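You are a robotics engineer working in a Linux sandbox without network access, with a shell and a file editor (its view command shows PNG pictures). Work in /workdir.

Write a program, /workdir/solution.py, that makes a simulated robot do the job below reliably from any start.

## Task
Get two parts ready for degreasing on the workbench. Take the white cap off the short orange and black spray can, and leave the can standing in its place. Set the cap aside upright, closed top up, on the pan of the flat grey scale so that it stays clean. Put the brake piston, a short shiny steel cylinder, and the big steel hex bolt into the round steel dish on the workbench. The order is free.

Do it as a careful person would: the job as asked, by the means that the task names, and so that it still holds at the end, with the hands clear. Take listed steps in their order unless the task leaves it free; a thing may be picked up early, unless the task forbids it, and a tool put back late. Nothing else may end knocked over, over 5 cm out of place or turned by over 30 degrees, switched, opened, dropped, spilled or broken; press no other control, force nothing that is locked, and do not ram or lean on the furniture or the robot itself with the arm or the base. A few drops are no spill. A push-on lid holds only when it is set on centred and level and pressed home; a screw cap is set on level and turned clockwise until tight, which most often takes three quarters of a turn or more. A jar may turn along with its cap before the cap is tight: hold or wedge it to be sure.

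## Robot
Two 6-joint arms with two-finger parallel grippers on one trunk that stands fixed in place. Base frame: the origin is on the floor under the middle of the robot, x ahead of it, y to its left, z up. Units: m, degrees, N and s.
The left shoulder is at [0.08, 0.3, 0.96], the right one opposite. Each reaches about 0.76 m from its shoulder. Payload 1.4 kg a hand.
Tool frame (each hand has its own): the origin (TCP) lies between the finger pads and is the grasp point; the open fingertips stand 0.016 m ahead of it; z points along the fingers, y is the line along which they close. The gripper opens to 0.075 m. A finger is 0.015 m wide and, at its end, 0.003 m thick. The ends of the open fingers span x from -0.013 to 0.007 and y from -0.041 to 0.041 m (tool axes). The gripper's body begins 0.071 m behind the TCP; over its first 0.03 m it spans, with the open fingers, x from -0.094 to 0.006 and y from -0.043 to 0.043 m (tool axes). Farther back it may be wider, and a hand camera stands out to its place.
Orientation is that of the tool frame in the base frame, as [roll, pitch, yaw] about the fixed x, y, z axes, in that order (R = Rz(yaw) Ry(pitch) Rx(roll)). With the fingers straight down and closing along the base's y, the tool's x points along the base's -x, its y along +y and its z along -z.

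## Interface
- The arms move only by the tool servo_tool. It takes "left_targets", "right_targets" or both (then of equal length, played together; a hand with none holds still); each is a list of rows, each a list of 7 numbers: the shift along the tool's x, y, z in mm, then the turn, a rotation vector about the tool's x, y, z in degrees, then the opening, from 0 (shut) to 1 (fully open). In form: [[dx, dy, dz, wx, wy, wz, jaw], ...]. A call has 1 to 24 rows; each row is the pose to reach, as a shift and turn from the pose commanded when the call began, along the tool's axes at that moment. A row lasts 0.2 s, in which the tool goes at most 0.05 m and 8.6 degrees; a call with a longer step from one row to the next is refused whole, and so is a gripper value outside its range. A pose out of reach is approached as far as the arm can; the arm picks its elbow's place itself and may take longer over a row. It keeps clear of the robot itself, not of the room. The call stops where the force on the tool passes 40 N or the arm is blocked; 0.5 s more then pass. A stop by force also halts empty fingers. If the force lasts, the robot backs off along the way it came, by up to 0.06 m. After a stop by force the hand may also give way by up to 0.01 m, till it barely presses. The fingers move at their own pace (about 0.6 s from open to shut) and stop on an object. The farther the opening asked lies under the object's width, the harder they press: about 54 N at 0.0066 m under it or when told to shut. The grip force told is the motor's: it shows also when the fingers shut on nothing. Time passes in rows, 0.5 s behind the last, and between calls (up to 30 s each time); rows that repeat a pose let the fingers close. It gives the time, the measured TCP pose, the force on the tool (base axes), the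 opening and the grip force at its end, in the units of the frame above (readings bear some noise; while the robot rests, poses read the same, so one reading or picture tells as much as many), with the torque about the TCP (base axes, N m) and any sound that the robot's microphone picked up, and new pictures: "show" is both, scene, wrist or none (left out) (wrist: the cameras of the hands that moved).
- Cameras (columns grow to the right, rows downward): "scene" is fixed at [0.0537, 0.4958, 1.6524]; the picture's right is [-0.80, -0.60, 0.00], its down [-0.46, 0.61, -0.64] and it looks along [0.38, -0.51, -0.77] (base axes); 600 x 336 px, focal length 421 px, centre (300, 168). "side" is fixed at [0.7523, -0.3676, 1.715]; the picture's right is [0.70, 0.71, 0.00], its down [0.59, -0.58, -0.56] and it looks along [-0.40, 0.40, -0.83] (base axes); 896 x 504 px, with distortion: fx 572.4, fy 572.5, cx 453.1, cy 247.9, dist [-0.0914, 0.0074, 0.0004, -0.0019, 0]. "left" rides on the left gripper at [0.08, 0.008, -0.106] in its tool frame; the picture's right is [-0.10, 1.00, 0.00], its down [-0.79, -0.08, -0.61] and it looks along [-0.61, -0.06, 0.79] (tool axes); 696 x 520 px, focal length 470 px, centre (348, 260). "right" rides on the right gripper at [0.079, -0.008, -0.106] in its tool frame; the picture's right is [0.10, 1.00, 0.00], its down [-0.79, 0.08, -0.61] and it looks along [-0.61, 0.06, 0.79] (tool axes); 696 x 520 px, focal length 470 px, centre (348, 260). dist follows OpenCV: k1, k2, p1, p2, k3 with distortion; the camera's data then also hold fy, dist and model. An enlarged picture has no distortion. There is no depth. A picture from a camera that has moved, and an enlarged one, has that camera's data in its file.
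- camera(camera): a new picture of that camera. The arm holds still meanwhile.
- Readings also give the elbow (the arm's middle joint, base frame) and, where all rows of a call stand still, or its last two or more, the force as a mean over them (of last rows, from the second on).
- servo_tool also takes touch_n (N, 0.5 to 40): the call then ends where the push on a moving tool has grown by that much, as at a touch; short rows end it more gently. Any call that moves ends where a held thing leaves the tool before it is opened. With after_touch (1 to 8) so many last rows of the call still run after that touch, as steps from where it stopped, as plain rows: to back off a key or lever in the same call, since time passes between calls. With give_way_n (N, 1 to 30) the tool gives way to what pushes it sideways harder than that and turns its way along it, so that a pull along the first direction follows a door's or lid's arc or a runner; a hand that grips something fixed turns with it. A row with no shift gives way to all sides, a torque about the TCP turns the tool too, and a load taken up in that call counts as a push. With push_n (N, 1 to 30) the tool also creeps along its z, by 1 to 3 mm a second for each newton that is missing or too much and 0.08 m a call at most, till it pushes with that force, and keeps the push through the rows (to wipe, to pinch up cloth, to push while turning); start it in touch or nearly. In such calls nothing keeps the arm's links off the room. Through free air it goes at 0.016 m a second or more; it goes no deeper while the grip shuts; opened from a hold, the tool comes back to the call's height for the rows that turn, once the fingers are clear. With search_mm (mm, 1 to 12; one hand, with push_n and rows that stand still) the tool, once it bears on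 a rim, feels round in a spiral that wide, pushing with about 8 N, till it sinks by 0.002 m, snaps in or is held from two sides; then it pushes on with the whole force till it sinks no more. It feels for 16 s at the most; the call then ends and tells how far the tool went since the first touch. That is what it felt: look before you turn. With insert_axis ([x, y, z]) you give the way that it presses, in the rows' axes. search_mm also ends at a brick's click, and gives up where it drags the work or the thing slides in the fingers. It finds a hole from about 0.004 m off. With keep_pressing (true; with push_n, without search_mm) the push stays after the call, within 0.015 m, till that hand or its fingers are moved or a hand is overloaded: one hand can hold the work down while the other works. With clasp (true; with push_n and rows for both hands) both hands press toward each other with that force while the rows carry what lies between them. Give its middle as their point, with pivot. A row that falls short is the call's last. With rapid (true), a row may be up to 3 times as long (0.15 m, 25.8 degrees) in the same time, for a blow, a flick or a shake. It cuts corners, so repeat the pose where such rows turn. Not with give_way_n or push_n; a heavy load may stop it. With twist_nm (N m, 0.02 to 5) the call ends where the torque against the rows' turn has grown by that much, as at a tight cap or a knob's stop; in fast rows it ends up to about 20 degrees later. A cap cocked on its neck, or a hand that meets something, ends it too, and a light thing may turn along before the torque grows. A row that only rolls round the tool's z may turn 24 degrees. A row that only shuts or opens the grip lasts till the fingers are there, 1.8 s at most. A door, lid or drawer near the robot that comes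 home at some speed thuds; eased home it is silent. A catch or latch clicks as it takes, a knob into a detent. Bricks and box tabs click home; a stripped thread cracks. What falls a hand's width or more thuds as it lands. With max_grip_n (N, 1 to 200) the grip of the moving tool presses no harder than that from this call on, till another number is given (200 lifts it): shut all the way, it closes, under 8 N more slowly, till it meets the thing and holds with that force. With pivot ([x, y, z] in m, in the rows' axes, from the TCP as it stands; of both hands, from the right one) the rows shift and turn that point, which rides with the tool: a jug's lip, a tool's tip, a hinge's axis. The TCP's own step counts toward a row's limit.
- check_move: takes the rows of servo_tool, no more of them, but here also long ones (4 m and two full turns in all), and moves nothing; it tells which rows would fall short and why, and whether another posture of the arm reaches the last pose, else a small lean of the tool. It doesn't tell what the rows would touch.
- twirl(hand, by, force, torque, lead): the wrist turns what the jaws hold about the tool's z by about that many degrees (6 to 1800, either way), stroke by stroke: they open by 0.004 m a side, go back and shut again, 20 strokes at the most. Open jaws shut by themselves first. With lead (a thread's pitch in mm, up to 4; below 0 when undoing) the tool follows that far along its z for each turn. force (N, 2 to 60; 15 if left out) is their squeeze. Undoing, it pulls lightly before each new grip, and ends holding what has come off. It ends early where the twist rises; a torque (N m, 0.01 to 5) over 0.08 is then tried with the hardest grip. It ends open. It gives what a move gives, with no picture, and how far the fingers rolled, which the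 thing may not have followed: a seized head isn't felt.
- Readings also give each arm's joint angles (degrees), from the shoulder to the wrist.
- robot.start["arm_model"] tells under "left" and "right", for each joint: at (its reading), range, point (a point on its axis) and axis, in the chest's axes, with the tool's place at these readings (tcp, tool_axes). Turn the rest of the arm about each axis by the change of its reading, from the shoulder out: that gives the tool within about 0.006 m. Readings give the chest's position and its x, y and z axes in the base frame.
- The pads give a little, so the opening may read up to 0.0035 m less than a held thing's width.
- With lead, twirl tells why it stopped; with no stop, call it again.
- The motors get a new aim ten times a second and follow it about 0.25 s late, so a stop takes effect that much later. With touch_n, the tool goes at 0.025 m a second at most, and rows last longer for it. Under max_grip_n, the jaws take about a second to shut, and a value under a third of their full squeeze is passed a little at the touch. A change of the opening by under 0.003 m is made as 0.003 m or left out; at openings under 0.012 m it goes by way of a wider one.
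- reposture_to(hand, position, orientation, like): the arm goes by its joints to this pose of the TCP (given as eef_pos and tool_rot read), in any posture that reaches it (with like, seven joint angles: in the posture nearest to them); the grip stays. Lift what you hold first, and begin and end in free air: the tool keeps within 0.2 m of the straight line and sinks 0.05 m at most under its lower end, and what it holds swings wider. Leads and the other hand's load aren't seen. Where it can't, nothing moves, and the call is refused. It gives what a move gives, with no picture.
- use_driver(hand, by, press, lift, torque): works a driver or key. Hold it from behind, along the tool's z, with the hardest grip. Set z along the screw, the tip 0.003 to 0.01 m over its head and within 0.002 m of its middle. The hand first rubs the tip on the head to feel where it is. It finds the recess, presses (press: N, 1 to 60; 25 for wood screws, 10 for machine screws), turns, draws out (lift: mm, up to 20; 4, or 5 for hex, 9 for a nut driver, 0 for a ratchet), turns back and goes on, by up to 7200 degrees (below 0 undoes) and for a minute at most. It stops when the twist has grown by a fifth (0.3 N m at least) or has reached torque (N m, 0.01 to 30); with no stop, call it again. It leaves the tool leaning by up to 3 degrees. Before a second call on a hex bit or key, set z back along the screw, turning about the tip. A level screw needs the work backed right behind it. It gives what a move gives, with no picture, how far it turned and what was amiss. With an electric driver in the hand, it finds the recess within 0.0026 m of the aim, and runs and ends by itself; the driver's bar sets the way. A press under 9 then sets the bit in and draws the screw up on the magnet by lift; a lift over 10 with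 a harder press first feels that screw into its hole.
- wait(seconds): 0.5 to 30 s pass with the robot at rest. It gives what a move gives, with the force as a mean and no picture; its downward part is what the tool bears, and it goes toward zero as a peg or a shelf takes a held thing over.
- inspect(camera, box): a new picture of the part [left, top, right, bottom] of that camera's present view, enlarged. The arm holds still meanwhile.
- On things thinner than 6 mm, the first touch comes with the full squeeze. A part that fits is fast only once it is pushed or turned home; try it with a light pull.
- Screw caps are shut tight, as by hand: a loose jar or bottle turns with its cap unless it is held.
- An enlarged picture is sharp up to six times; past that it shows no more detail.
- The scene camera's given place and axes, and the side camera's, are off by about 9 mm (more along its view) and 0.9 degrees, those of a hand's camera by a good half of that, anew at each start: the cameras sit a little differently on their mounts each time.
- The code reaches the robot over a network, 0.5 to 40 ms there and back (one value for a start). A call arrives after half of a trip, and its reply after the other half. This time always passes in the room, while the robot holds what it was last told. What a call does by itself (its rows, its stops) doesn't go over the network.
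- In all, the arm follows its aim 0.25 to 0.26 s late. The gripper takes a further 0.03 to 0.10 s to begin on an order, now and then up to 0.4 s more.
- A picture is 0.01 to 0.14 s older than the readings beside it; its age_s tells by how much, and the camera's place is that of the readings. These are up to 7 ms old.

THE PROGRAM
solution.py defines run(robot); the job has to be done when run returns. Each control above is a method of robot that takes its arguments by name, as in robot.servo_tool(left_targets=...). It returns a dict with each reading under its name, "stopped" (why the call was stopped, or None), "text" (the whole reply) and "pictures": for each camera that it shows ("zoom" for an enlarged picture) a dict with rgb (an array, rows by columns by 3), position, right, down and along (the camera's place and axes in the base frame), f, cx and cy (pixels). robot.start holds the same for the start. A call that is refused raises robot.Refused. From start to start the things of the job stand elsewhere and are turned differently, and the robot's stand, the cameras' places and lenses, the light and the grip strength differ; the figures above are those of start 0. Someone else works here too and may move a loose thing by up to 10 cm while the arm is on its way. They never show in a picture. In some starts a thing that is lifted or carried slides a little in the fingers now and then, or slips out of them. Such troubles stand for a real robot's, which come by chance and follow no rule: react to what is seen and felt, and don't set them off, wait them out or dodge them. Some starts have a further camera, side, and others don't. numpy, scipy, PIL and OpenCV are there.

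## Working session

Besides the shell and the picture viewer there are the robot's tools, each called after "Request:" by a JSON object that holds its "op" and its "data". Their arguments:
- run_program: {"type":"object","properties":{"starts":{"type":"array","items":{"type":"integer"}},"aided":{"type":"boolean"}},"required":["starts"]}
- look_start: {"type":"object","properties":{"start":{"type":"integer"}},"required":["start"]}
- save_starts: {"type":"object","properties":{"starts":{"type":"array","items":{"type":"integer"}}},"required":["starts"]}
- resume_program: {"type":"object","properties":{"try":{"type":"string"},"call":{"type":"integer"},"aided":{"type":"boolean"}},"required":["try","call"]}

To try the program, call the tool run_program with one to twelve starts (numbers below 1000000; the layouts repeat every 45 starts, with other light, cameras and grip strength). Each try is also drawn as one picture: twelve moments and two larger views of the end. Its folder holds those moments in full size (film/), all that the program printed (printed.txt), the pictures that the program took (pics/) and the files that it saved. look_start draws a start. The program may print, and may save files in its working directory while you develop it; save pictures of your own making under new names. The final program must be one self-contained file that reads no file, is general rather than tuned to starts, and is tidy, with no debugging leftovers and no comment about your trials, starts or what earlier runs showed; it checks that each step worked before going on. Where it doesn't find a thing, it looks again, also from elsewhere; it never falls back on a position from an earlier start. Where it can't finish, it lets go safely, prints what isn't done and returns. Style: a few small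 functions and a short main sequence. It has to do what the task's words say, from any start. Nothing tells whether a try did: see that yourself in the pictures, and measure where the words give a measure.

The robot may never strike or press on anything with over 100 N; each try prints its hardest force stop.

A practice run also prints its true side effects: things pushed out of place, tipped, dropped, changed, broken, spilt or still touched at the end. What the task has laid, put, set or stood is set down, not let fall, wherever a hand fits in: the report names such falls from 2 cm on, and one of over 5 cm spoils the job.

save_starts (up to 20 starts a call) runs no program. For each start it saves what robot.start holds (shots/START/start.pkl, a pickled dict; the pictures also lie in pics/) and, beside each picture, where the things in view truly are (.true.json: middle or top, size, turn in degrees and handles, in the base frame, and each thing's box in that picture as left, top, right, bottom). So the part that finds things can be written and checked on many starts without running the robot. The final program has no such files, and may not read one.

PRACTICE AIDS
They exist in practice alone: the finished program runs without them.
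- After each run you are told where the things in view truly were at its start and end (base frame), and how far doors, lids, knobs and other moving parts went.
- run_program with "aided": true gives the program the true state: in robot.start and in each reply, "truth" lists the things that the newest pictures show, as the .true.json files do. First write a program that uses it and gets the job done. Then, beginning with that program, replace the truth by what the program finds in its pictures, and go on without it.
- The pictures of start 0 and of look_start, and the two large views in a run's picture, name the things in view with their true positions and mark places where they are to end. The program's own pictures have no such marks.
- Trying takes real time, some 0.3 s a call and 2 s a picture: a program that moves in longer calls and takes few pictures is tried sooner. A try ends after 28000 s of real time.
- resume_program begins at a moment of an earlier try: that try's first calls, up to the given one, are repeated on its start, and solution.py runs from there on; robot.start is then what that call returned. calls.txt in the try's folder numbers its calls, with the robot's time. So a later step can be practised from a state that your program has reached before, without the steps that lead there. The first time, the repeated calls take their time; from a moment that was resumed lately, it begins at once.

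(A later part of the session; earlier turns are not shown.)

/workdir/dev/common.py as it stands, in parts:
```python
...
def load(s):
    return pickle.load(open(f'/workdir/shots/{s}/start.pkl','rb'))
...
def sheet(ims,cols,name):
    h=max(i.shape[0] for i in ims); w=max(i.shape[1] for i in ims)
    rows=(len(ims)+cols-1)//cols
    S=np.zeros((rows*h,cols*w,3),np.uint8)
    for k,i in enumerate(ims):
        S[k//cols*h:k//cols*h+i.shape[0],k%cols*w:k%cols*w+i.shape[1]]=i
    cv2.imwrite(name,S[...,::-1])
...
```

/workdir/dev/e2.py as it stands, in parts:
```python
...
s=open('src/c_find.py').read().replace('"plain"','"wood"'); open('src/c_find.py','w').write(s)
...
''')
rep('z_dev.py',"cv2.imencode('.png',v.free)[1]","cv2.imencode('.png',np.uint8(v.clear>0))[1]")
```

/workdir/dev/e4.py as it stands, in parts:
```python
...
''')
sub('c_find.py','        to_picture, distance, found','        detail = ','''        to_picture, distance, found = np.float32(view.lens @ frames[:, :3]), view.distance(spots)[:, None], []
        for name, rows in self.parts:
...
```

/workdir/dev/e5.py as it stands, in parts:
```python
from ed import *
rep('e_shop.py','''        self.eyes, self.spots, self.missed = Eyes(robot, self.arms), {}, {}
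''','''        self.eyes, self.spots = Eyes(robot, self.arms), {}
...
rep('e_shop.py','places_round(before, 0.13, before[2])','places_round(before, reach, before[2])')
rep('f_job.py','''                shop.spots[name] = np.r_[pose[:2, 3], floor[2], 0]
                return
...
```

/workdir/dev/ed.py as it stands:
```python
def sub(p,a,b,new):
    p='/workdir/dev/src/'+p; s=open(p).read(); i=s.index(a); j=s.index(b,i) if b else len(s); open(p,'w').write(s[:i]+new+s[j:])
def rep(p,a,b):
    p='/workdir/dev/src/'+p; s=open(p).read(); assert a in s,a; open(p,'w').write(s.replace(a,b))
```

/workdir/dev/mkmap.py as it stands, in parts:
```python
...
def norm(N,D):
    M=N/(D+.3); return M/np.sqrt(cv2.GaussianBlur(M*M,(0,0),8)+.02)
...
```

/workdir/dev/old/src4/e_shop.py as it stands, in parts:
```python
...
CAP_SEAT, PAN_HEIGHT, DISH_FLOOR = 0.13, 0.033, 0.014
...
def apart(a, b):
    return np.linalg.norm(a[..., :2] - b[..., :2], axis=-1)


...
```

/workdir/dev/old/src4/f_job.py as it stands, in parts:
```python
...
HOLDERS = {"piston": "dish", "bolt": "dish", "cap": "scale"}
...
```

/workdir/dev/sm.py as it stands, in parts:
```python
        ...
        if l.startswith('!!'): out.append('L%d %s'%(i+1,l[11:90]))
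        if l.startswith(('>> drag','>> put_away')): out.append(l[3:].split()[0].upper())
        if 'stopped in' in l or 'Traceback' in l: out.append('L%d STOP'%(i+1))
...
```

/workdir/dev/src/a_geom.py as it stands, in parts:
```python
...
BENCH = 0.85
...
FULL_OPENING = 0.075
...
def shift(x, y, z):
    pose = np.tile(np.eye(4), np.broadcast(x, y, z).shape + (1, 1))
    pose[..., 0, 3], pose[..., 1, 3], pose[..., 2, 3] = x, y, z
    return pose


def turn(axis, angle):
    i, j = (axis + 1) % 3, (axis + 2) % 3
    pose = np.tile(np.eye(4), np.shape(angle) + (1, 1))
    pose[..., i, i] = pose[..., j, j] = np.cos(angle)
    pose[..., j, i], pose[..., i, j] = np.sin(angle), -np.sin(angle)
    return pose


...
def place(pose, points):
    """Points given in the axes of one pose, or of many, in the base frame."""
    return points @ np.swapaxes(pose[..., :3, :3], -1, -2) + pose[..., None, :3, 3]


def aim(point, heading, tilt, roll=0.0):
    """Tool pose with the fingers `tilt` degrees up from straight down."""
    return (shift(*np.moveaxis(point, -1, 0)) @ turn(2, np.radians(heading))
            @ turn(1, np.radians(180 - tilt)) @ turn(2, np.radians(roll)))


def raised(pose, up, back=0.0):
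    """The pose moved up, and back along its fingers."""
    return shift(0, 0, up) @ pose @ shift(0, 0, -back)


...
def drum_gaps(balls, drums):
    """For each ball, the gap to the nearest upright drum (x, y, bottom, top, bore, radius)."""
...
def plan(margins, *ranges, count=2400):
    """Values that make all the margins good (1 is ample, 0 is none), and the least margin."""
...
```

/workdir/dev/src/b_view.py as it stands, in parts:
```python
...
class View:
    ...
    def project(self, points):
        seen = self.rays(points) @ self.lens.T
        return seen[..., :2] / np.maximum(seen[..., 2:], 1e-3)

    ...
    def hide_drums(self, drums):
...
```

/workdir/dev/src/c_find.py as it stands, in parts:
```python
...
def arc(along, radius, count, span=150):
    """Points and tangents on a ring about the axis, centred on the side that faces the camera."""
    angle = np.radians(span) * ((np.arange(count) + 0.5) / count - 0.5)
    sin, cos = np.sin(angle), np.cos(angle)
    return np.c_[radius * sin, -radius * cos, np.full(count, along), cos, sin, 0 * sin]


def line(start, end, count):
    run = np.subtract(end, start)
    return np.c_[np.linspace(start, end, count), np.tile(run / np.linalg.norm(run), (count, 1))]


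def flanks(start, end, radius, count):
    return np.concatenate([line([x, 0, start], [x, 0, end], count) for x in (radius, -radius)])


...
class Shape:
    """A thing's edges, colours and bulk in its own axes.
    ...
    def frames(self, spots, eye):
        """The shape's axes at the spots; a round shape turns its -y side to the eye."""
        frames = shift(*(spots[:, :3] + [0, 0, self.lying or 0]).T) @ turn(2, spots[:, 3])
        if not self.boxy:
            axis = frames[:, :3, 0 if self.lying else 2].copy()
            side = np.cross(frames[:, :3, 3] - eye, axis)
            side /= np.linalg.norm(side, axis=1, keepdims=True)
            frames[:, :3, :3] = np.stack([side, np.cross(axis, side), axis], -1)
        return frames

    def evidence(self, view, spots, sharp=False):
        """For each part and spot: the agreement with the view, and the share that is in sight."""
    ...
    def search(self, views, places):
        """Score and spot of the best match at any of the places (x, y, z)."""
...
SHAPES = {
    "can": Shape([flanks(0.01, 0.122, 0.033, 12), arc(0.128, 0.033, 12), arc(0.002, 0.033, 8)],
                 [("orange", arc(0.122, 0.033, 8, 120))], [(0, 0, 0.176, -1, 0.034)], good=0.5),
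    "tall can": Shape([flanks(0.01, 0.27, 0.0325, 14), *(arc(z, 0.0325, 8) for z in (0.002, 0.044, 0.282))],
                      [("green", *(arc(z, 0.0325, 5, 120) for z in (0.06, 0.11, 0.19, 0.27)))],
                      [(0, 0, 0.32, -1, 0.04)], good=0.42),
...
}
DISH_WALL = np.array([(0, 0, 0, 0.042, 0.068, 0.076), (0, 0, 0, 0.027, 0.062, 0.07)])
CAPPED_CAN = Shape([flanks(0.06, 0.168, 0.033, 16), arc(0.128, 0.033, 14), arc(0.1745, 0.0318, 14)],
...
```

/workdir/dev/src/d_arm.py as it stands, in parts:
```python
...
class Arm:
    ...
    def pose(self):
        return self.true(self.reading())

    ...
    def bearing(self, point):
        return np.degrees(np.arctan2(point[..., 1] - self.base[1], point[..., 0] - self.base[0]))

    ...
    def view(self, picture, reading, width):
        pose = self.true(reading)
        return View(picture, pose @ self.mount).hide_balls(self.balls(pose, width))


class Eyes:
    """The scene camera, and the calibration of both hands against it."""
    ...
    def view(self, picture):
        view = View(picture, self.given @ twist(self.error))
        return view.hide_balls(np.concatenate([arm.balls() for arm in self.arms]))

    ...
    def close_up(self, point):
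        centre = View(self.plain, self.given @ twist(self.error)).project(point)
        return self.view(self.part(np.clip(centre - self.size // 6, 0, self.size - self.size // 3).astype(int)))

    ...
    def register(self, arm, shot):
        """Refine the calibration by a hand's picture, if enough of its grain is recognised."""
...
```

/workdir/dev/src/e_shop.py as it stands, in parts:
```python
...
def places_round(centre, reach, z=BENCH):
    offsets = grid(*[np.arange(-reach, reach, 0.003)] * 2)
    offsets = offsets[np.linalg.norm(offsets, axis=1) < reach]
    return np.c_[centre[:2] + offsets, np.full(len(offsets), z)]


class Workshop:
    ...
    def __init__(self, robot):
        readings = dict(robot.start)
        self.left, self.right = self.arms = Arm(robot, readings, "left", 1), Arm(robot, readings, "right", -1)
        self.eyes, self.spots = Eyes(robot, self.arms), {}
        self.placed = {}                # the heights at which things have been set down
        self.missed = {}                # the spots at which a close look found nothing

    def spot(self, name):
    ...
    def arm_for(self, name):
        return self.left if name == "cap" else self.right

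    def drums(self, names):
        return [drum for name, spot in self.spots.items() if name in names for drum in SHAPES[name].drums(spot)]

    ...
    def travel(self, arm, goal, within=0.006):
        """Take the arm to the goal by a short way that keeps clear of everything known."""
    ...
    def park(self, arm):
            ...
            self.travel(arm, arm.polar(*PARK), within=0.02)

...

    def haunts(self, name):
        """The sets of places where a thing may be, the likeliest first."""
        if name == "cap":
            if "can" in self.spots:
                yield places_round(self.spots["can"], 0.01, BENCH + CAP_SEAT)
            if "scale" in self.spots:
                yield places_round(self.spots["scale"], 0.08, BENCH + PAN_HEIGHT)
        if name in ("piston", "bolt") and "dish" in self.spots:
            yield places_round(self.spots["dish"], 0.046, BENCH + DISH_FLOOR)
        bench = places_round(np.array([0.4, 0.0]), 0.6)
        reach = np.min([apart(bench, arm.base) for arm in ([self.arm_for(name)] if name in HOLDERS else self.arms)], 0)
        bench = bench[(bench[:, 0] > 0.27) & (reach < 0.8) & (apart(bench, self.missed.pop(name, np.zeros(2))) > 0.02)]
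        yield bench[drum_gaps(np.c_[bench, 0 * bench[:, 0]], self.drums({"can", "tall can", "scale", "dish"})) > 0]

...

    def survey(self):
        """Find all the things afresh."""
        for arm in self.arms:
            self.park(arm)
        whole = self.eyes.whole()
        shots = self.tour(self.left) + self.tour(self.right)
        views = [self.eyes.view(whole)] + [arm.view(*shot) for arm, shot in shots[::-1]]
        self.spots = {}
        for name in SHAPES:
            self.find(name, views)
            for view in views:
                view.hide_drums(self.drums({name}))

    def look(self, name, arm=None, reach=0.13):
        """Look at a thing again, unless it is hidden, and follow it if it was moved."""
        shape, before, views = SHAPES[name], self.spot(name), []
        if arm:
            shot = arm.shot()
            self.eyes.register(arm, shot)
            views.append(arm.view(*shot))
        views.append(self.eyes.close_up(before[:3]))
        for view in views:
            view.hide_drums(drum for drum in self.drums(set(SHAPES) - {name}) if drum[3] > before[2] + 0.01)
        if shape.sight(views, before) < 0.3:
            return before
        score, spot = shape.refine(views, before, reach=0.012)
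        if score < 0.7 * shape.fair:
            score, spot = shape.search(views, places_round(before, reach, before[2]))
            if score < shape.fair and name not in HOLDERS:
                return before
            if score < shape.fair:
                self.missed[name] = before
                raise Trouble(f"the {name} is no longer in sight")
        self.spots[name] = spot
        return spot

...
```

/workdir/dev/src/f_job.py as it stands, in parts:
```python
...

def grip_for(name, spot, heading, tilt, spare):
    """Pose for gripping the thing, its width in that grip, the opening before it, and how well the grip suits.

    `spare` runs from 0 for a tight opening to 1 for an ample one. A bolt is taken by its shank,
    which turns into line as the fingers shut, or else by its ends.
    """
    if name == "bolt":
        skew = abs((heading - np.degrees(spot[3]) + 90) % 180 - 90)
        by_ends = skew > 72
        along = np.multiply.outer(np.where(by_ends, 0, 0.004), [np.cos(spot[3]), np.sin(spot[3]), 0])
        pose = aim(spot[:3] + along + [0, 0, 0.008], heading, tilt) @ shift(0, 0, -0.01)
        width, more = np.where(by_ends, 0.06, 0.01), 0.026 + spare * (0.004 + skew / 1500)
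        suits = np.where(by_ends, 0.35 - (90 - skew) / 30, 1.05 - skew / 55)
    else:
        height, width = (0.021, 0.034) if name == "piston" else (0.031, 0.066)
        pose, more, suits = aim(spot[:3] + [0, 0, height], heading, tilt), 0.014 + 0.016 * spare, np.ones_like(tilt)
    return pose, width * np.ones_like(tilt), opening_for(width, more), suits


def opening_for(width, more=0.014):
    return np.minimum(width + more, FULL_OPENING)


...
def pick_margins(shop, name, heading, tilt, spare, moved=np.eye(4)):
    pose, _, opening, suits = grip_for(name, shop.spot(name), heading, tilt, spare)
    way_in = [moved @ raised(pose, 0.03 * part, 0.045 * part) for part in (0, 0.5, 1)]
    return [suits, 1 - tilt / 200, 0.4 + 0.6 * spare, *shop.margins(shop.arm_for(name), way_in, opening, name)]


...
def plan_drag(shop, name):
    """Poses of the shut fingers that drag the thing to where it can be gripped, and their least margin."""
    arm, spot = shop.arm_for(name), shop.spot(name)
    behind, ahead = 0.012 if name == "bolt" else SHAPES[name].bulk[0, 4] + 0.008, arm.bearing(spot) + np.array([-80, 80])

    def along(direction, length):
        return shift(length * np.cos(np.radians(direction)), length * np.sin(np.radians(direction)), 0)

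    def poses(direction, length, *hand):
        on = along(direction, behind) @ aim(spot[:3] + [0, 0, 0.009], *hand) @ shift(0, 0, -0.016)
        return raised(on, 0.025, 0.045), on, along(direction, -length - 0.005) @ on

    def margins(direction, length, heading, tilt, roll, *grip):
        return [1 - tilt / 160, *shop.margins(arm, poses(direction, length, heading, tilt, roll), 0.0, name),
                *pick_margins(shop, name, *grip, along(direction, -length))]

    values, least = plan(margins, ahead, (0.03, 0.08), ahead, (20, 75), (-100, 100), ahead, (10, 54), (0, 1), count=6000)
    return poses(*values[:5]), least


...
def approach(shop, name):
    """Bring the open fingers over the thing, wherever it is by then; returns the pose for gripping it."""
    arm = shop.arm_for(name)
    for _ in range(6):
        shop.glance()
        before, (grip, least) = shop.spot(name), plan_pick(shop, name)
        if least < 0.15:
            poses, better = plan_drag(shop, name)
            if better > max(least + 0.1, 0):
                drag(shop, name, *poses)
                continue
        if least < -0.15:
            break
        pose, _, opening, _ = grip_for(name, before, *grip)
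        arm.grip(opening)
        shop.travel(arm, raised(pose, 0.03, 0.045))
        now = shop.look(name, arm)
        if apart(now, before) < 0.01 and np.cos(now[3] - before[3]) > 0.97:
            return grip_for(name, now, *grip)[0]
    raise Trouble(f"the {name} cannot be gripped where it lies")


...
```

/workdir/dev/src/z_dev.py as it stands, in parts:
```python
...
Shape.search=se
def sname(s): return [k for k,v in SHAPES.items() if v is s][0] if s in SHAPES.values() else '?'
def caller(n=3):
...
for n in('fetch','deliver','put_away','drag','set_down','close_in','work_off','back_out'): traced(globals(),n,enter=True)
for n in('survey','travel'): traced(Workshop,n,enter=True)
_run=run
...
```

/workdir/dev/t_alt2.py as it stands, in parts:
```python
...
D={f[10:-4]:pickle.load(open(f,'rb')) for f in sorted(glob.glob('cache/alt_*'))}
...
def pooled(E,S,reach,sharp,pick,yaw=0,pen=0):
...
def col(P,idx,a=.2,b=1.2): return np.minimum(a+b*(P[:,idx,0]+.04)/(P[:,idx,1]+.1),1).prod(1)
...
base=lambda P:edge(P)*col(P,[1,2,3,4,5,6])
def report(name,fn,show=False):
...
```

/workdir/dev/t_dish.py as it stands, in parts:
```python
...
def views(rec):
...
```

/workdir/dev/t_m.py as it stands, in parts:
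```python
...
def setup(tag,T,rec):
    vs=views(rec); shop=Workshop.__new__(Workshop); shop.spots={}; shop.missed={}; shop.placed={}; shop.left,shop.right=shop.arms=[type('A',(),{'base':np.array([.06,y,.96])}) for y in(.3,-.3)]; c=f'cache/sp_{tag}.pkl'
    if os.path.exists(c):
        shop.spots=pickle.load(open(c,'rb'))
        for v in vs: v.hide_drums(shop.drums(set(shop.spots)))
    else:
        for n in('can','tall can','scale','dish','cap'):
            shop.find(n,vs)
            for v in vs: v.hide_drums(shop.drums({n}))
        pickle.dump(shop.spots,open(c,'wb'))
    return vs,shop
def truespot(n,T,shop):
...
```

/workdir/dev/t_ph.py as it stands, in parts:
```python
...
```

```bash
cd /workdir/dev; cat > t_alt3.py <<'E'
from t_alt2 import *
from scipy.optimize import minimize
names='outline oddS oddH woodL woodR woodH woodT flL flR tip flange top hflank hring cwood oddF'.split()
for r,pk in((0,o),(.0024,oc)):
    P=np.array([pooled(E,S,r,0,pk) for _,S,E in D.values() if len(E)==16]); Q=np.array([pooled(E,S,r,1,pk) for _,S,E in D.values() if len(E)==16])
    F=(P[...,0]+.04*np.array([n[:3] in('odd','woo','cwo') for n in names]))/(P[...,1]+.1); G=Q[...,0]/(Q[...,1]+.1); B=np.array([base(p) for p in P])
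    hard=np.zeros(B.shape,bool); hard[:,1:]=B[:,1:]>np.sort(B[:,1:].ravel())[-40]
    print('reach',r)
    for k,n in enumerate(names): print('%8s'%n,'true',np.percentile(F[:,0,k],[0,5,25,50]),'hard ph',np.percentile(F[...,k][hard],[10,25,50,75,95]),'' if n[:3] in('odd','woo','cwo') else ('sharp',np.percentile(G[:,0,k],[0,5,25,50]),np.percentile(G[...,k][hard],[25,50,75,95])))
    print('sight',np.percentile(P[:,0,0,1],[0,5,25,50]),np.percentile(P[...,0,1][hard],[10,25,50,75,95]))
E
python t_alt3.py; python t_ph.py 030_start14,0,0.43,-0.1 032_start53,0,0.56,0.04 033_start46,0,0.3,-0.44 032_start27,0,0.48,-0.07 032_start27,1,0.67,-0.07
```

```text
reach 0
 outline true [0.28 0.36 0.44 0.48] hard ph [0.24 0.25 0.28 0.31 0.38] ('sharp', array([0.12, 0.19, 0.22, 0.24]), array([0.12, 0.13, 0.16, 0.23]))
    oddS true [0.56 0.65 0.68 0.73] hard ph [0.61 0.63 0.67 0.73 0.84] 
    oddH true [0.59 0.64 0.69 0.74] hard ph [0.54 0.56 0.69 0.74 0.78] 
   woodL true [0.69 0.71 0.81 0.85] hard ph [0.61 0.65 0.74 0.83 0.89] 
   woodR true [0.53 0.69 0.83 0.87] hard ph [0.68 0.78 0.82 0.84 0.9 ] 
   woodH true [0.58 0.68 0.79 0.84] hard ph [0.61 0.67 0.74 0.79 0.86] 
   woodT true [0.53 0.69 0.79 0.84] hard ph [0.66 0.68 0.82 0.84 0.91] 
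     flL true [0.38 0.41 0.53 0.61] hard ph [0.3  0.42 0.57 0.73 0.76] ('sharp', array([0.06, 0.13, 0.22, 0.26]), array([0.18, 0.25, 0.34, 0.41]))
     flR true [0.13 0.35 0.52 0.65] hard ph [0.39 0.49 0.55 0.7  0.77] ('sharp', array([0.04, 0.11, 0.23, 0.25]), array([0.2 , 0.25, 0.33, 0.4 ]))
     tip true [-0.36 -0.26  0.01  0.17] hard ph [-0.56 -0.51 -0.14  0.07  0.24] ('sharp', array([-0.16, -0.1 , -0.01,  0.05]), array([-0.18, -0.02,  0.03,  0.18]))
  flange true [0.06 0.1  0.26 0.45] hard ph [-0.17 -0.08  0.11  0.18  0.25] ('sharp', array([0.02, 0.09, 0.17, 0.26]), array([-0.01,  0.03,  0.09,  0.16]))
     top true [-0.07  0.19  0.27  0.39] hard ph [-0.19  0.03  0.13  0.27  0.46] ('sharp', array([-0.03,  0.09,  0.17,  0.21]), array([-0.02,  0.06,  0.13,  0.24]))
  hflank true [-0.17 -0.02  0.1   0.16] hard ph [-0.26 -0.1   0.17  0.4   0.68] ('sharp', array([-0.05, -0.01,  0.03,  0.08]), array([-0.04,  0.08,  0.13,  0.31]))
   hring true [0.02 0.03 0.22 0.26] hard ph [-0.09 -0.04  0.05  0.11  0.18] ('sharp', array([0.  , 0.04, 0.12, 0.14]), array([-0.02,  0.01,  0.05,  0.09]))
   cwood true [0.57 0.71 0.77 0.84] hard ph [0.65 0.69 0.74 0.78 0.83] 
    oddF true [0.61 0.63 0.71 0.74] hard ph [0.51 0.57 0.68 0.77 0.81] 
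sight [0.72 1.   1.38 1.89] [0.82 1.35 1.7  1.99 4.37]
reach 0.0024
 outline true [0.31 0.4  0.48 0.51] hard ph [0.26 0.27 0.3  0.33 0.4 ] ('sharp', array([0.13, 0.22, 0.26, 0.28]), array([0.12, 0.13, 0.16, 0.23]))
    oddS true [0.58 0.65 0.7  0.76] hard ph [0.61 0.65 0.7  0.75 0.83] 
    oddH true [0.56 0.65 0.72 0.76] hard ph [0.55 0.58 0.64 0.73 0.77] 
   woodL true [0.7  0.71 0.8  0.86] hard ph [0.63 0.71 0.79 0.84 0.9 ] 
   woodR true [0.53 0.69 0.82 0.87] hard ph [0.68 0.77 0.83 0.85 0.9 ] 
   woodH true [0.6  0.69 0.78 0.83] hard ph [0.64 0.7  0.76 0.81 0.87] 
   woodT true [0.56 0.72 0.79 0.84] hard ph [0.66 0.7  0.78 0.86 0.92] 
     flL true [0.42 0.47 0.58 0.64] hard ph [0.36 0.5  0.65 0.74 0.79] ('sharp', array([0.1 , 0.18, 0.24, 0.3 ]), array([0.23, 0.3 , 0.36, 0.4 ]))
     flR true [0.16 0.36 0.53 0.67] hard ph [0.44 0.52 0.61 0.74 0.79] ('sharp', array([0.05, 0.12, 0.23, 0.28]), array([0.18, 0.29, 0.32, 0.45]))
     tip true [-0.3  -0.11  0.06  0.23] hard ph [-0.62 -0.52 -0.28  0.07  0.23] ('sharp', array([-0.11, -0.04,  0.02,  0.08]), array([-0.2 , -0.05,  0.02,  0.19]))
  flange true [0.12 0.17 0.3  0.49] hard ph [-0.12 -0.05  0.09  0.2   0.28] ('sharp', array([0.04, 0.12, 0.2 , 0.32]), array([-0.01,  0.03,  0.08,  0.15]))
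     top true [-0.04  0.2   0.3   0.41] hard ph [-0.29 -0.06  0.11  0.3   0.44] ('sharp', array([-0.02,  0.11,  0.17,  0.24]), array([-0.06,  0.06,  0.13,  0.26]))
  hflank true [-0.14 -0.03  0.12  0.18] hard ph [-0.24 -0.04  0.28  0.47  0.68] ('sharp', array([-0.02, -0.01,  0.04,  0.09]), array([-0.03,  0.08,  0.18,  0.27]))
   hring true [0.01 0.13 0.22 0.27] hard ph [-0.07 -0.02  0.04  0.09  0.17] ('sharp', array([0.01, 0.05, 0.14, 0.16]), array([-0.03,  0.  ,  0.05,  0.1 ]))
   cwood true [0.63 0.7  0.78 0.85] hard ph [0.65 0.69 0.76 0.82 0.9 ] 
    oddF true [0.6  0.63 0.71 0.75] hard ph [0.49 0.56 0.65 0.73 0.82] 
sight [0.74 1.07 1.38 1.91] [1.06 1.48 1.8  2.45 4.47]
```

View /workdir/dev/a.png

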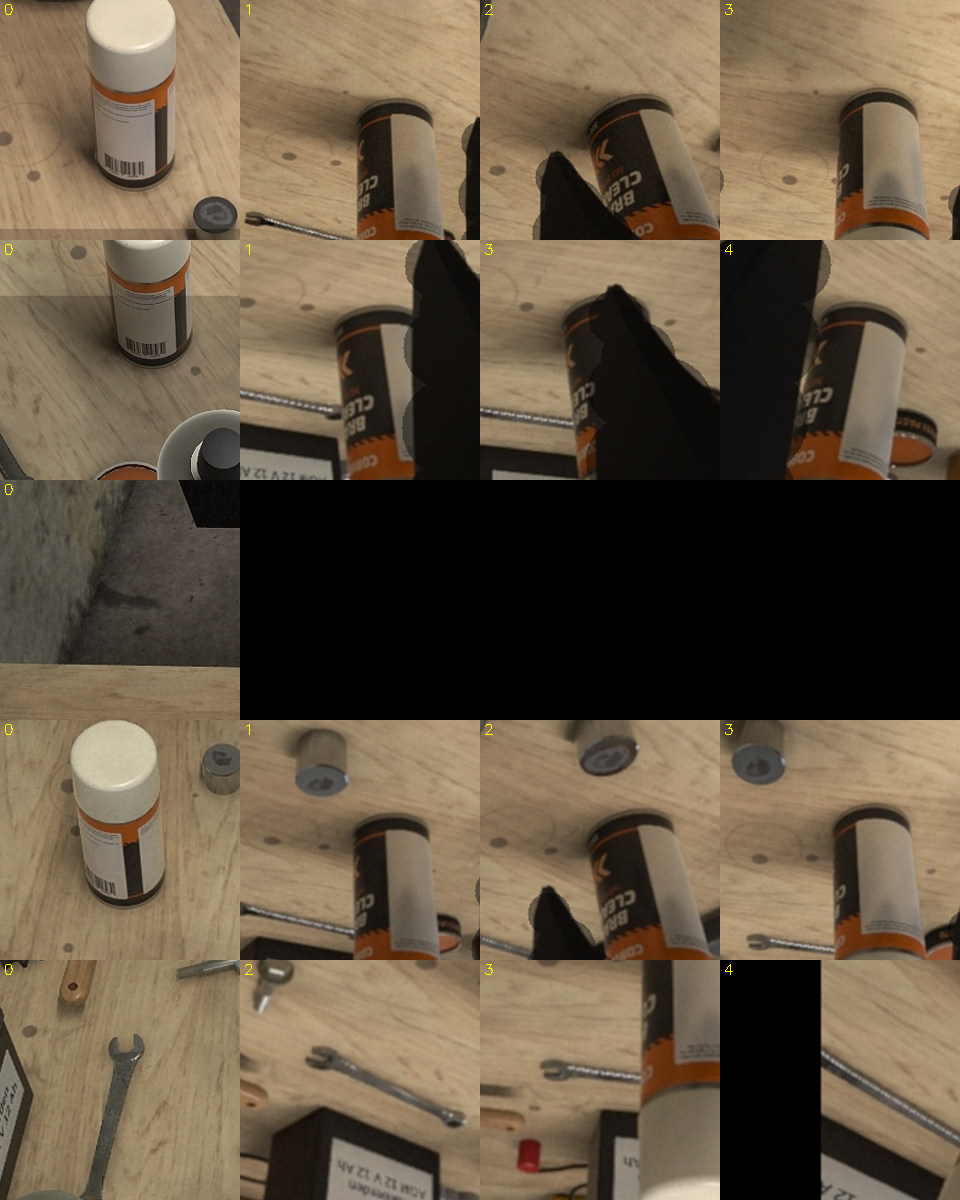

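```bash
cd /workdir/dev; cat > t_alt4.py <<'E'
from t_alt2 import *
def mix(P,w):
    Q=sum(P[:,k]*x for k,x in w.items())/sum(w.values()); return Q[:,0],Q[:,1]
def e(P,w,pr=.15): m,s=mix(P,w); return m/(s+pr)
def fac(P,w,a,b): m,s=mix(P,w); return np.clip(a+b*(m+.04)/(s+.1),0,1)
C=[1,2,3,4,5,6]
V={'base':base,
 'head x2':lambda P:e(P,{7:7,8:7,9:3,10:20,11:6})*col(P,C),
 'head x3':lambda P:e(P,{7:7,8:7,9:6,10:30,11:9})*col(P,C),
 'head x2 + ring':lambda P:e(P,{7:7,8:7,9:6,10:16,11:4,13:8})*col(P,C),
 'head fac':lambda P:base(P)*fac(P,{10:10,11:3},.2,1.2),
 'ends fac':lambda P:base(P)*fac(P,{9:3,10:10,11:3},.2,1.2),
 'ends fac ring':lambda P:base(P)*fac(P,{9:5,10:10,13:8,11:3},.2,1.2),
 'ends fac steep':lambda P:base(P)*fac(P,{9:5,10:10,13:8,11:3},.2,2.5),
 'flank*ends':lambda P:e(P,{7:7,8:7})*col(P,C)*fac(P,{9:3,10:10,11:3},.2,1.2),
 'sqrt(flank*ends)':lambda P:np.sqrt(np.maximum(e(P,{7:7,8:7})*e(P,{9:3,10:10,11:3}),0))*col(P,C),
 'sqrt(flank*ends+ring)':lambda P:np.sqrt(np.maximum(e(P,{7:7,8:7})*e(P,{9:5,10:10,11:3,13:6}),0))*col(P,C),
}
for n,f in V.items():
    for r,pk in((0,o),(.0024,oc)): report(f'{n} {r}',lambda E,S:f(pooled(E,S,r,0,pk)))
E
python t_alt4.py
```

```text
base 0                       med 0.46 true lo [0.53 0.54 0.6  0.67 0.71 0.74] ph hi [0.72 0.7  0.68 0.63 0.63 0.58] ratio lo [1.17 1.2  1.2  1.25]
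base 0.0024                  med 0.49 true lo [0.56 0.59 0.61 0.71 0.75 0.77] ph hi [0.69 0.66 0.65 0.61 0.59 0.59] ratio lo [1.21 1.37 1.42 1.43]
head x2 0                    med 0.43 true lo [0.49 0.5  0.51 0.76 0.76 0.78] ph hi [0.68 0.67 0.66 0.65 0.62 0.6 ] ratio lo [1.07 1.16 1.19 1.45]
head x2 0.0024               med 0.47 true lo [0.52 0.54 0.54 0.79 0.82 0.84] ph hi [0.69 0.65 0.62 0.61 0.61 0.6 ] ratio lo [1.16 1.31 1.32 1.37]
head x3 0                    med 0.40 true lo [0.45 0.46 0.5  0.67 0.71 0.75] ph hi [0.66 0.65 0.65 0.64 0.63 0.63] ratio lo [0.91 1.11 1.26 1.35]
head x3 0.0024               med 0.43 true lo [0.45 0.5  0.54 0.79 0.8  0.81] ph hi [0.69 0.67 0.63 0.62 0.61 0.58] ratio lo [1.01 1.2  1.38 1.4 ]
head x2 + ring 0             med 0.39 true lo [0.47 0.5  0.53 0.73 0.74 0.78] ph hi [0.63 0.63 0.62 0.62 0.58 0.56] ratio lo [1.18 1.22 1.38 1.39]
head x2 + ring 0.0024        med 0.43 true lo [0.47 0.51 0.55 0.76 0.77 0.83] ph hi [0.65 0.59 0.58 0.57 0.57 0.56] ratio lo [1.29 1.36 1.45 1.49]
head fac 0                   med 0.33 true lo [0.27 0.37 0.42 0.47 0.51 0.55] ph hi [0.61 0.6  0.59 0.57 0.49 0.46] ratio lo [0.91 1.02 1.25 1.27]
head fac 0.0024              med 0.34 true lo [0.31 0.44 0.49 0.67 0.67 0.68] ph hi [0.63 0.59 0.56 0.55 0.53 0.51] ratio lo [0.98 1.2  1.32 1.49]
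ends fac 0                   med 0.28 true lo [0.31 0.38 0.46 0.52 0.62 0.63] ph hi [0.69 0.67 0.58 0.53 0.51 0.51] ratio lo [0.92 1.11 1.27 1.29]
ends fac 0.0024              med 0.32 true lo [0.29 0.41 0.5  0.67 0.7  0.72] ph hi [0.58 0.55 0.53 0.53 0.51 0.47] ratio lo [0.98 1.32 1.34 1.54]
ends fac ring 0              med 0.26 true lo [0.32 0.38 0.5  0.52 0.61 0.67] ph hi [0.71 0.66 0.55 0.54 0.53 0.5 ] ratio lo [0.99 1.14 1.2  1.29]
ends fac ring 0.0024         med 0.31 true lo [0.26 0.4  0.51 0.61 0.66 0.68] ph hi [0.55 0.54 0.49 0.49 0.46 0.44] ratio lo [1.12 1.31 1.4  1.41]
ends fac steep 0             med 0.43 true lo [0.26 0.35 0.43 0.5  0.53 0.64] ph hi [0.67 0.5  0.5  0.48 0.48 0.45] ratio lo [0.98 1.05 1.19 1.52]
ends fac steep 0.0024        med 0.48 true lo [0.23 0.42 0.57 0.65 0.69 0.72] ph hi [0.61 0.53 0.52 0.47 0.45 0.44] ratio lo [1.11 1.25 1.31 1.67]
flank*ends 0                 med 0.37 true lo [0.43 0.46 0.48 0.52 0.53 0.63] ph hi [0.68 0.67 0.64 0.54 0.54 0.48] ratio lo [1.08 1.32 1.35 1.44]
flank*ends 0.0024            med 0.42 true lo [0.42 0.53 0.55 0.56 0.6  0.62] ph hi [0.63 0.6  0.57 0.55 0.43 0.39] ratio lo [1.59 1.62 1.7  1.71]
sqrt(flank*ends) 0           med 0.44 true lo [0.45 0.47 0.54 0.63 0.68 0.73] ph hi [0.7  0.67 0.66 0.64 0.61 0.59] ratio lo [1.15 1.18 1.36 1.37]
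sqrt(flank*ends) 0.0024      med 0.48 true lo [0.44 0.51 0.57 0.73 0.76 0.78] ph hi [0.69 0.62 0.61 0.61 0.57 0.57] ratio lo [1.21 1.23 1.41 1.49]
sqrt(flank*ends+ring) 0      med 0.41 true lo [0.44 0.44 0.57 0.58 0.66 0.68] ph hi [0.64 0.64 0.64 0.59 0.57 0.55] ratio lo [1.23 1.33 1.34 1.52]
sqrt(flank*ends+ring) 0.0024 med 0.45 true lo [0.37 0.5  0.6  0.71 0.74 0.78] ph hi [0.67 0.6  0.59 0.57 0.55 0.54] ratio lo [1.23 1.33 1.49 1.55]
```

```bash
cd /workdir/dev; for f in $(grep -l "held thing left\|left the fingers" ../runs/*/notes.txt); do echo $f $(grep "^>> fetch\|^>> pick\|^>> uncap\|^!!.*\(left the\)" $f | cut -c1-22 | tr '\n' '|'); done
cat > t_top.py <<'E'
from t_m import *
def toppled(**k):
    return Shape([flanks(-.012,.012,.017,4),*(arc(z,.0167,k.get('n',10),k.get('span',180)) for z in(-.015,.015))],
      [("odd",line([0,-.012,-.011],[0,-.012,.011],4)),("wood",flanks(-.012,.012,.028,3))],[(0,0,.034,-1,.023)],detail=1200,turns=range(0,180,12),lying=.017)
if __name__=='__main__':
  V=pickle.load(open('../runs/033_start52/views.pkl','rb'))
  for i in(1,3,5):
    _,spots,T,rec=V[i]; vs,shop=setup(f'033_start52.{i}',T,rec); sp=truespot('piston',T,shop)
    for k in({'span':150},{'span':180},{'span':240,'n':12},{'span':360,'n':16}):
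        sh=toppled(**k); sc,s=sh.search(vs,places_round(sp,.02)); tot=sum(sh.evidence(v,s[None])[...,0] for v in vs)
        print(i,k,round(sc,2),(s-sp)[:2]*1000,np.degrees(s[3]),(tot[:,0]/tot[:,1]),tot[0,1])
E
python t_top.py
```

```text
../runs/014_start1/notes.txt >> pick_up piston|!! TROUBLE in travel t|
../runs/015_start4/notes.txt >> pick_up piston|!! TROUBLE in travel t|>> pick_up bolt|>> pick_up piston|!! TROUBLE in travel t|>> pick_up piston|
../runs/015_start8/notes.txt >> pick_up piston|!! TROUBLE in pick_up |>> pick_up bolt|>> pick_up piston|>> pick_up bolt|
../runs/023_start1/notes.txt >> fetch piston|!! TROUBLE in fetch th|>> fetch piston|>> fetch bolt|>> fetch cap|
../runs/026_start28/notes.txt >> fetch piston|>> fetch bolt|!! TROUBLE in travel t|>> fetch bolt|>> fetch cap|
../runs/026_start29/notes.txt >> fetch piston|!! TROUBLE in fetch th|>> fetch piston|!! TROUBLE in travel t|>> fetch bolt|>> fetch cap|>> fetch piston|
../runs/030_start15/notes.txt >> fetch piston|!! TROUBLE in fetch th|>> fetch piston|>> fetch bolt|>> fetch cap|
../runs/032_start27/notes.txt >> fetch piston|!! TROUBLE in fetch th|>> fetch piston|!! TROUBLE in fetch th|>> fetch bolt|>> fetch cap|>> fetch piston|
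../runs/033_start52/notes.txt >> fetch piston|!! TROUBLE in travel t|>> fetch piston|>> fetch bolt|>> fetch cap|>> fetch piston|>> fetch piston|>> fetch piston|>> fetch piston|>> fetch piston|>> fetch piston|
1 {'span': 150} 0.5 [-1.7  2.2] 66.27042204869177 [0.53 0.95 0.88] 3.055744488463131
1 {'span': 180} 0.51 [-2.1  2.7] 68.08881593125868 [0.54 0.96 0.88] 2.9969219166070507
1 {'span': 240, 'n': 12} 0.47 [-1.7  2.3] 67.95559203437067 [0.49 0.95 0.88] 3.026330658067627
1 {'span': 360, 'n': 16} 0.39 [-1.9  2.3] 69.64076202004955 [0.41 0.94 0.89] 3.0201631339290897
3 {'span': 150} 0.46 [-2.2  2.1] 69.64076202004955 [0.49 0.98 0.87] 2.1718401953639233
3 {'span': 180} 0.45 [-1.9  2.1] 69.64076202004955 [0.48 0.98 0.88] 2.2027389539662416
3 {'span': 240, 'n': 12} 0.41 [-2.3  2.5] 69.23314181955404 [0.44 0.98 0.87] 2.2226195807948272
3 {'span': 360, 'n': 16} 0.34 [-2.1  2.1] 69.77398591693756 [0.37 0.98 0.86] 2.3073258612816057
5 {'span': 150} 0.46 [0. 1.] 66.27042204869177 [0.49 0.96 0.82] 2.211050042291164
5 {'span': 180} 0.48 [0. 1.] 66.27042204869177 [0.51 0.96 0.82] 2.2268559005517514
5 {'span': 240, 'n': 12} 0.44 [0.7 0.8] 67.41474793698711 [0.47 0.94 0.85] 2.190780588255101
5 {'span': 360, 'n': 16} 0.37 [-0.2  1. ] 65.72957795130822 [0.4  0.96 0.81] 2.256089748091496
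```

```bash
cd /workdir/dev; cat > t_top2.py <<'E'
from t_m import *
class Sym(Shape):
    def frames(self,spots,eye):
        F=Shape.frames(self,spots,eye); s=np.sign(np.sum(F[:,:3,2]*(eye-F[:,:3,3]),1)); F[:,:3,[0,2]]*=s[:,None,None]; return F
COLS=[("odd",line([0,-.012,-.011],[0,-.012,.011],4)),("wood",flanks(-.012,.012,.028,3))]
K=dict(bulk=[(0,0,.034,-1,.023)],detail=1200,turns=range(0,180,12),lying=.017)
SH={'plain':Shape([flanks(-.012,.012,.017,4),*(arc(z,.0167,10,170) for z in(-.015,.015))],COLS,**K),
 'sym':Sym([flanks(-.012,.012,.017,4),arc(.015,.0167,16,360),arc(-.015,.0167,8,160)],COLS,**K),
 'sym2':Sym([flanks(-.012,.012,.017,4),arc(.015,.0167,16,300),arc(-.015,.0167,10,160)],COLS,**K)}
if __name__=='__main__':
  V=pickle.load(open('../runs/033_start52/views.pkl','rb')); ims=[]
  for i in(0,1,3,5):
    _,spots,T,rec=V[i]; vs,shop=setup(f'033_start52.{i}',T,rec); sp=truespot('piston',T,shop)
    print(i,'standing',SHAPES['piston'].search(vs,places_round(sp,.02)))
    for k,sh in SH.items():
        sc,s=sh.search(vs,places_round(sp,.02)); E=np.array([sh.evidence(v,s[None])[...,0] for v in vs]); tot=E.sum(0)
        print(i,k,round(sc,2),(s-sp)[:2]*1000,np.degrees(s[3]).round(),(tot[:,0]/tot[:,1]),(E[:,0,0]/(E[:,0,1]+1e-9)))
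        if i==1 and k!='sym2':
          for j in np.argsort(-E[:,0,1])[:4]:
            v=vs[j]; c=s[:3]+[0,0,.017]; p=v.project(c); w=.04*v.lens[0,0]/np.linalg.norm(c-v.pose[:3,3]); H=130
            M=np.array([[H/w,0,H-p[0]*H/w],[0,H/w,H-p[1]*H/w]]); im=cv2.warpAffine(v.rgb,M,(2*H,2*H),flags=cv2.INTER_CUBIC); F=sh.frames(s[None],v.pose[:3,3])[0]
            for name,rows in sh.parts:
                for q in v.project(place(F,rows[:,:3])): cv2.circle(im,tuple(np.int32(M@np.r_[q,1])),2 if name=='outline' else 1,(0,255,0) if name=='outline' else (255,0,255),-1)
            ims.append(im)
  sheet(ims,4,'a.png')
E
python t_top2.py
```

```text
0 standing (np.float64(0.6700472864398787), array([ 0.58, -0.06,  0.85,  0.  ]))
0 plain 0.43 [2.7 0.8] 114.0 [0.45 0.7  0.86] [0.56 0.56 0.   0.41 0.47 0.57 0.4  0.   0.15 0.   0.27]
0 sym 0.44 [ 2.3 -0.1] 112.0 [0.46 0.69 0.86] [0.59 0.56 0.   0.38 0.48 0.55 0.42 0.   0.22 0.   0.26]
0 sym2 0.42 [1.3 0.2] 114.0 [0.45 0.66 0.87] [0.55 0.54 0.   0.35 0.5  0.55 0.41 0.   0.24 0.   0.36]
1 standing (np.float64(0.4133857545245099), array([ 0.6 , -0.02,  0.85,  0.  ]))
1 plain 0.51 [-2.1  2.3] 68.0 [0.53 0.95 0.88] [0.43 0.55 0.52 0.42 0.64 0.62 0.68 0.   0.55 0.   0.  ]
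1 sym 0.57 [-1.9  2.7] 70.0 [0.6  0.95 0.89] [0.53 0.61 0.63 0.53 0.65 0.64 0.67 0.   0.62 0.   0.  ]
1 sym2 0.57 [-2.1  2.8] 70.0 [0.6  0.95 0.89] [0.5  0.61 0.65 0.5  0.68 0.65 0.69 0.   0.63 0.   0.  ]
3 standing (np.float64(0.3932462690995488), array([ 0.59, -0.02,  0.85,  0.  ]))
3 plain 0.46 [-1.7  1.6] 70.0 [0.49 0.98 0.88] [0.45 0.59 0.   0.43 0.19 0.5  0.   0.   0.6  0.53 0.  ]
3 sym 0.52 [-2.5  2.6] 68.0 [0.55 0.99 0.84] [0.55 0.63 0.   0.5  0.42 0.67 0.   0.   0.6  0.54 0.  ]
3 sym2 0.51 [-2.2  2.1] 68.0 [0.54 0.98 0.85] [0.48 0.64 0.   0.52 0.48 0.7  0.   0.   0.59 0.56 0.  ]
5 standing (np.float64(0.4006375889065719), array([ 0.6 , -0.02,  0.85,  0.  ]))
5 plain 0.47 [0. 1.] 66.0 [0.5  0.96 0.82] [0.43 0.41 0.   0.46 0.74 0.6  0.53 0.   0.6  0.5  0.  ]
5 sym 0.53 [-0.1  1. ] 70.0 [0.57 0.94 0.86] [0.52 0.57 0.   0.57 0.   0.62 0.   0.   0.57 0.46 0.  ]
5 sym2 0.53 [-0.1  1. ] 66.0 [0.56 0.96 0.82] [0.48 0.55 0.   0.56 0.74 0.65 0.55 0.   0.61 0.55 0.  ]
```

View /workdir/dev/a.png

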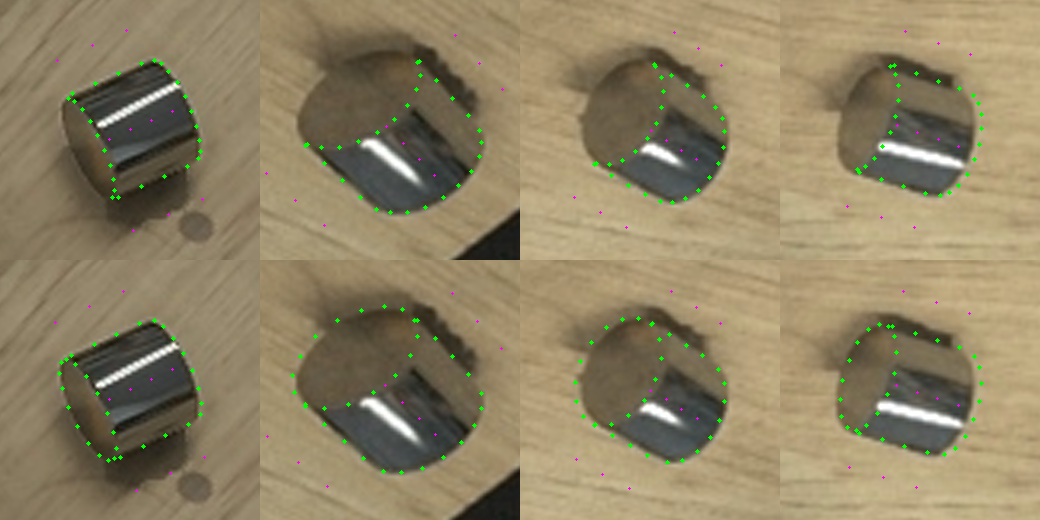

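```bash
cd /workdir/dev; mkdir -p old/src5; cp src/* old/src5/; python - <<'E'
from ed import *
rep('c_find.py','''        """The shape's axes at the spots; a round shape turns its -y side to the eye."""
        frames = shift(*(spots[:, :3] + [0, 0, self.lying or 0]).T) @ turn(2, spots[:, 3])
        if not self.boxy:
            axis = frames[:, :3, 0 if self.lying else 2].copy()
            side = np.cross(frames[:, :3, 3] - eye, axis)
''','''        """The shape's axes at the spots; a round shape turns its -y side to the eye, and its +z end if it has no head."""
        frames = shift(*(spots[:, :3] + [0, 0, self.lying or 0]).T) @ turn(2, spots[:, 3])
        if not self.boxy:
            axis, to_eye = frames[:, :3, 0 if self.lying else 2].copy(), eye - frames[:, :3, 3]
            if self.turns.max() < np.pi:
                axis[(axis * to_eye).sum(1) < 0] *= -1
            side = np.cross(axis, to_eye)
''')
rep('c_find.py','''DISH_WALL =''','''TOPPLED_PISTON = Shape([flanks(-0.012, 0.012, 0.017, 4), arc(0.015, 0.0167, 16, 360), arc(-0.015, 0.0167, 8, 160)],
                       [("odd", line([0, -0.012, -0.011], [0, -0.012, 0.011], 4)), ("wood", flanks(-0.012, 0.012, 0.028, 3))],
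                       [(0, 0, 0.034, -1, 0.02)], good=0.5, detail=1200, turns=range(0, 180, 12), lying=0.017)
DISH_WALL =''')
rep('e_shop.py','''        self.eyes, self.spots = Eyes(robot, self.arms), {}
        self.placed = {}                # the heights at which things have been set down
        self.missed = {}                # the spots at which a close look found nothing
''','''        self.eyes, self.spots, self.shapes = Eyes(robot, self.arms), {}, dict(SHAPES)
        self.placed = {}                # the heights at which things have been set down
''')
rep('e_shop.py','''        return [drum for name, spot in self.spots.items() if name in names for drum in SHAPES[name].drums(spot)]''',
'''        return [drum for name, spot in self.spots.items() if name in names for drum in self.shapes[name].drums(spot)]''')
sub('e_shop.py','    def haunts(','    def survey(','''    def view_from(self, arm):
        shot = arm.shot()
        self.eyes.register(arm, shot)
        return arm.view(*shot)

    def peer(self, arm, spot, side):
        """A close view of the spot from about that side; the hand stays high, and short of the bench's far half."""
        def pose_for(swing, tilt, back):
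            return raised(aim(spot[:3], arm.bearing(spot) + swing, tilt), 0.03, back)

        def margins(swing, tilt, back):
            pose = pose_for(swing, tilt, back)
            room, slack = self.margins(arm, [pose], FULL_OPENING)
            return [room / 2 - 0.3, slack, (pose[..., 2, 3] - BENCH - 0.1) / 0.02, (0.6 - pose[..., 0, 3]) / 0.02,
                    1 - back / 0.4, 1 - abs(swing - side) / 150]

        values, least = plan(margins, (-80, 80), (0, 65), (0.08, 0.35))
        if least > 0:
            self.travel(arm, pose_for(*values), within=0.02)
        return self.view_from(arm).hide_drums(self.drums(SHAPES))

    def haunts(self, name):
        """The sets of places where a thing may be, the likeliest first."""
        if name == "cap":
            if "can" in self.spots:
                yield places_round(self.spots["can"], 0.01, BENCH + CAP_SEAT)
            if "scale" in self.spots:
                yield places_round(self.spots["scale"], 0.08, BENCH + PAN_HEIGHT)
        if name in ("piston", "bolt") and "dish" in self.spots:
            yield places_round(self.spots["dish"], 0.046, BENCH + DISH_FLOOR)
        bench = places_round(np.array([0.4, 0.0]), 0.6)
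        reach = np.min([apart(bench, arm.base) for arm in ([self.arm_for(name)] if name in HOLDERS else self.arms)], 0)
        bench = bench[(bench[:, 0] > 0.27) & (reach < 0.8)]
        yield bench[drum_gaps(np.c_[bench, 0 * bench[:, 0]], self.drums({"can", "tall can", "scale", "dish"})) > 0]

    def best_match(self, name, views):
        """Trust (1 is beyond doubt), shape and spot of the best match; where the thing was set down, a fair one will do."""
        on_bench = []
        for shape in (SHAPES[name], TOPPLED_PISTON)[:1 + (name == "piston")]:
            for places in self.haunts(name):
                score, spot = shape.search(views, places)
                match = score / (shape.fair if spot[2] == self.placed.get(name) else shape.good), shape, spot
                if match[0] > 1:
                    return match
            on_bench.append(match)
        return max(on_bench, key=itemgetter(0))

    def find(self, name, views):
        """Note where the thing is; a doubtful match for a thing to be moved has to stand up to a close look."""
        trust, shape, spot = self.best_match(name, views)
        if name in HOLDERS and trust < 1:
            arm, peered = self.arm_for(name), []
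            while trust < 1 and len(peered) < 3 and not any(apart(spot, other) < 0.02 for other in peered):
                views = [self.peer(arm, spot, side) for side in (-35, 35)] + views
                peered.append(spot)
                trust, shape, spot = self.best_match(name, views)
            self.park(arm)
            if trust < (0.8 if any(apart(spot, other) < 0.02 for other in peered) else 1):
                return
        if trust > 0.5:
            self.spots[name], self.shapes[name] = spot, shape

''')
sub('e_shop.py','        shape, before, views = SHAPES[name]','        for view in views:\n            view.hide_drums(drum','''        shape, before = self.shapes[name], self.spot(name)
        views = ([self.view_from(arm)] if arm else []) + [self.eyes.close_up(before[:3])]
''')
rep('e_shop.py','''                self.missed[name] = before
''','')
sub('f_job.py','def grip_for(','def opening_for','''def grip_for(shop, name, heading, tilt, spare):
    """Pose for gripping the thing, its width in that grip, the opening before it, and how well the grip suits.

    `spare` runs from 0 for a tight opening to 1 for an ample one. A bolt is taken by its shank,
    which turns into line as the fingers shut, or else by its ends; a toppled piston along or across its axis.
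    """
    spot = shop.spot(name)
    skew = abs((heading - np.degrees(spot[3]) + 90) % 180 - 90)
    if name == "bolt":
        by_ends = skew > 72
        along = np.multiply.outer(np.where(by_ends, 0, 0.004), [np.cos(spot[3]), np.sin(spot[3]), 0])
        pose = aim(spot[:3] + along + [0, 0, 0.008], heading, tilt) @ shift(0, 0, -0.01)
        width, more = np.where(by_ends, 0.06, 0.01), 0.026 + spare * (0.004 + skew / 1500)
        suits = np.where(by_ends, 0.35 - (90 - skew) / 30, 1.05 - skew / 55)
    else:
        height, width = (0.021, 0.034) if name == "piston" else (0.031, 0.066)
        toppled = shop.shapes[name] is TOPPLED_PISTON
        pose, more = aim(spot[:3] + [0, 0, height - 0.004 * toppled], heading, tilt), 0.014 + 0.016 * spare
        suits = 1 - toppled * np.minimum(skew, 90 - skew) / 25
    return pose, width * np.ones_like(tilt), opening_for(width, more), suits


''')
rep('f_job.py','grip_for(name, shop.spot(name), heading','grip_for(shop, name, heading')
rep('f_job.py','grip_for(name, spot, heading','grip_for(shop, name, heading')
rep('f_job.py','grip_for(name, before, *grip)','grip_for(shop, name, *grip)')
rep('f_job.py','grip_for(name, now, *grip)','grip_for(shop, name, *grip)')
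rep('f_job.py','SHAPES[name].bulk[0, 4]','shop.shapes[name].bulk[0, 4]')
rep('z_dev.py',"if s in SHAPES.values() else '?'","if s in SHAPES.values() else 'Topp' if s is TOPPLED_PISTON else '?'")
rep('z_dev.py',"for n in('survey','travel'):","for n in('survey','travel','peer'):")
E
sed -i "s/refine \\\\((piston|bolt|cap)/refine \\\\((piston|Topp|bolt|cap)/; s/l.startswith(('>> drag','>> put_away'))/l.startswith(('>> drag','>> put_away','>> peer'))/" sm.py; grep -n "Topp\|peer" sm.py; sed -i 's/shop.missed={}/shop.shapes=dict(SHAPES)/' t_m.py; ./mk.sh z_dev.py; grep -n "" ../runs/033_start52/calls.txt | sed -n 50,58p | cut -c1-150
```

```text
13:        m=re.match(r'refine \((piston|Topp|bolt|cap) \(([-\d.]+) \[([^\]]*)\]',l)
17:        if l.startswith(('>> drag','>> put_away','>> peer')): out.append(l[3:].split()[0].upper())
50:50 74.0 s inspect
51:51 74.0 s inspect
52:52 74.1 s inspect
53:53 76.8 s servo_tool
54:54 77.8 s servo_tool
55:55 79.1 s servo_tool
56:56 80.6 s servo_tool
57:57 85.0 s servo_tool
58:58 85.0 s inspect
```

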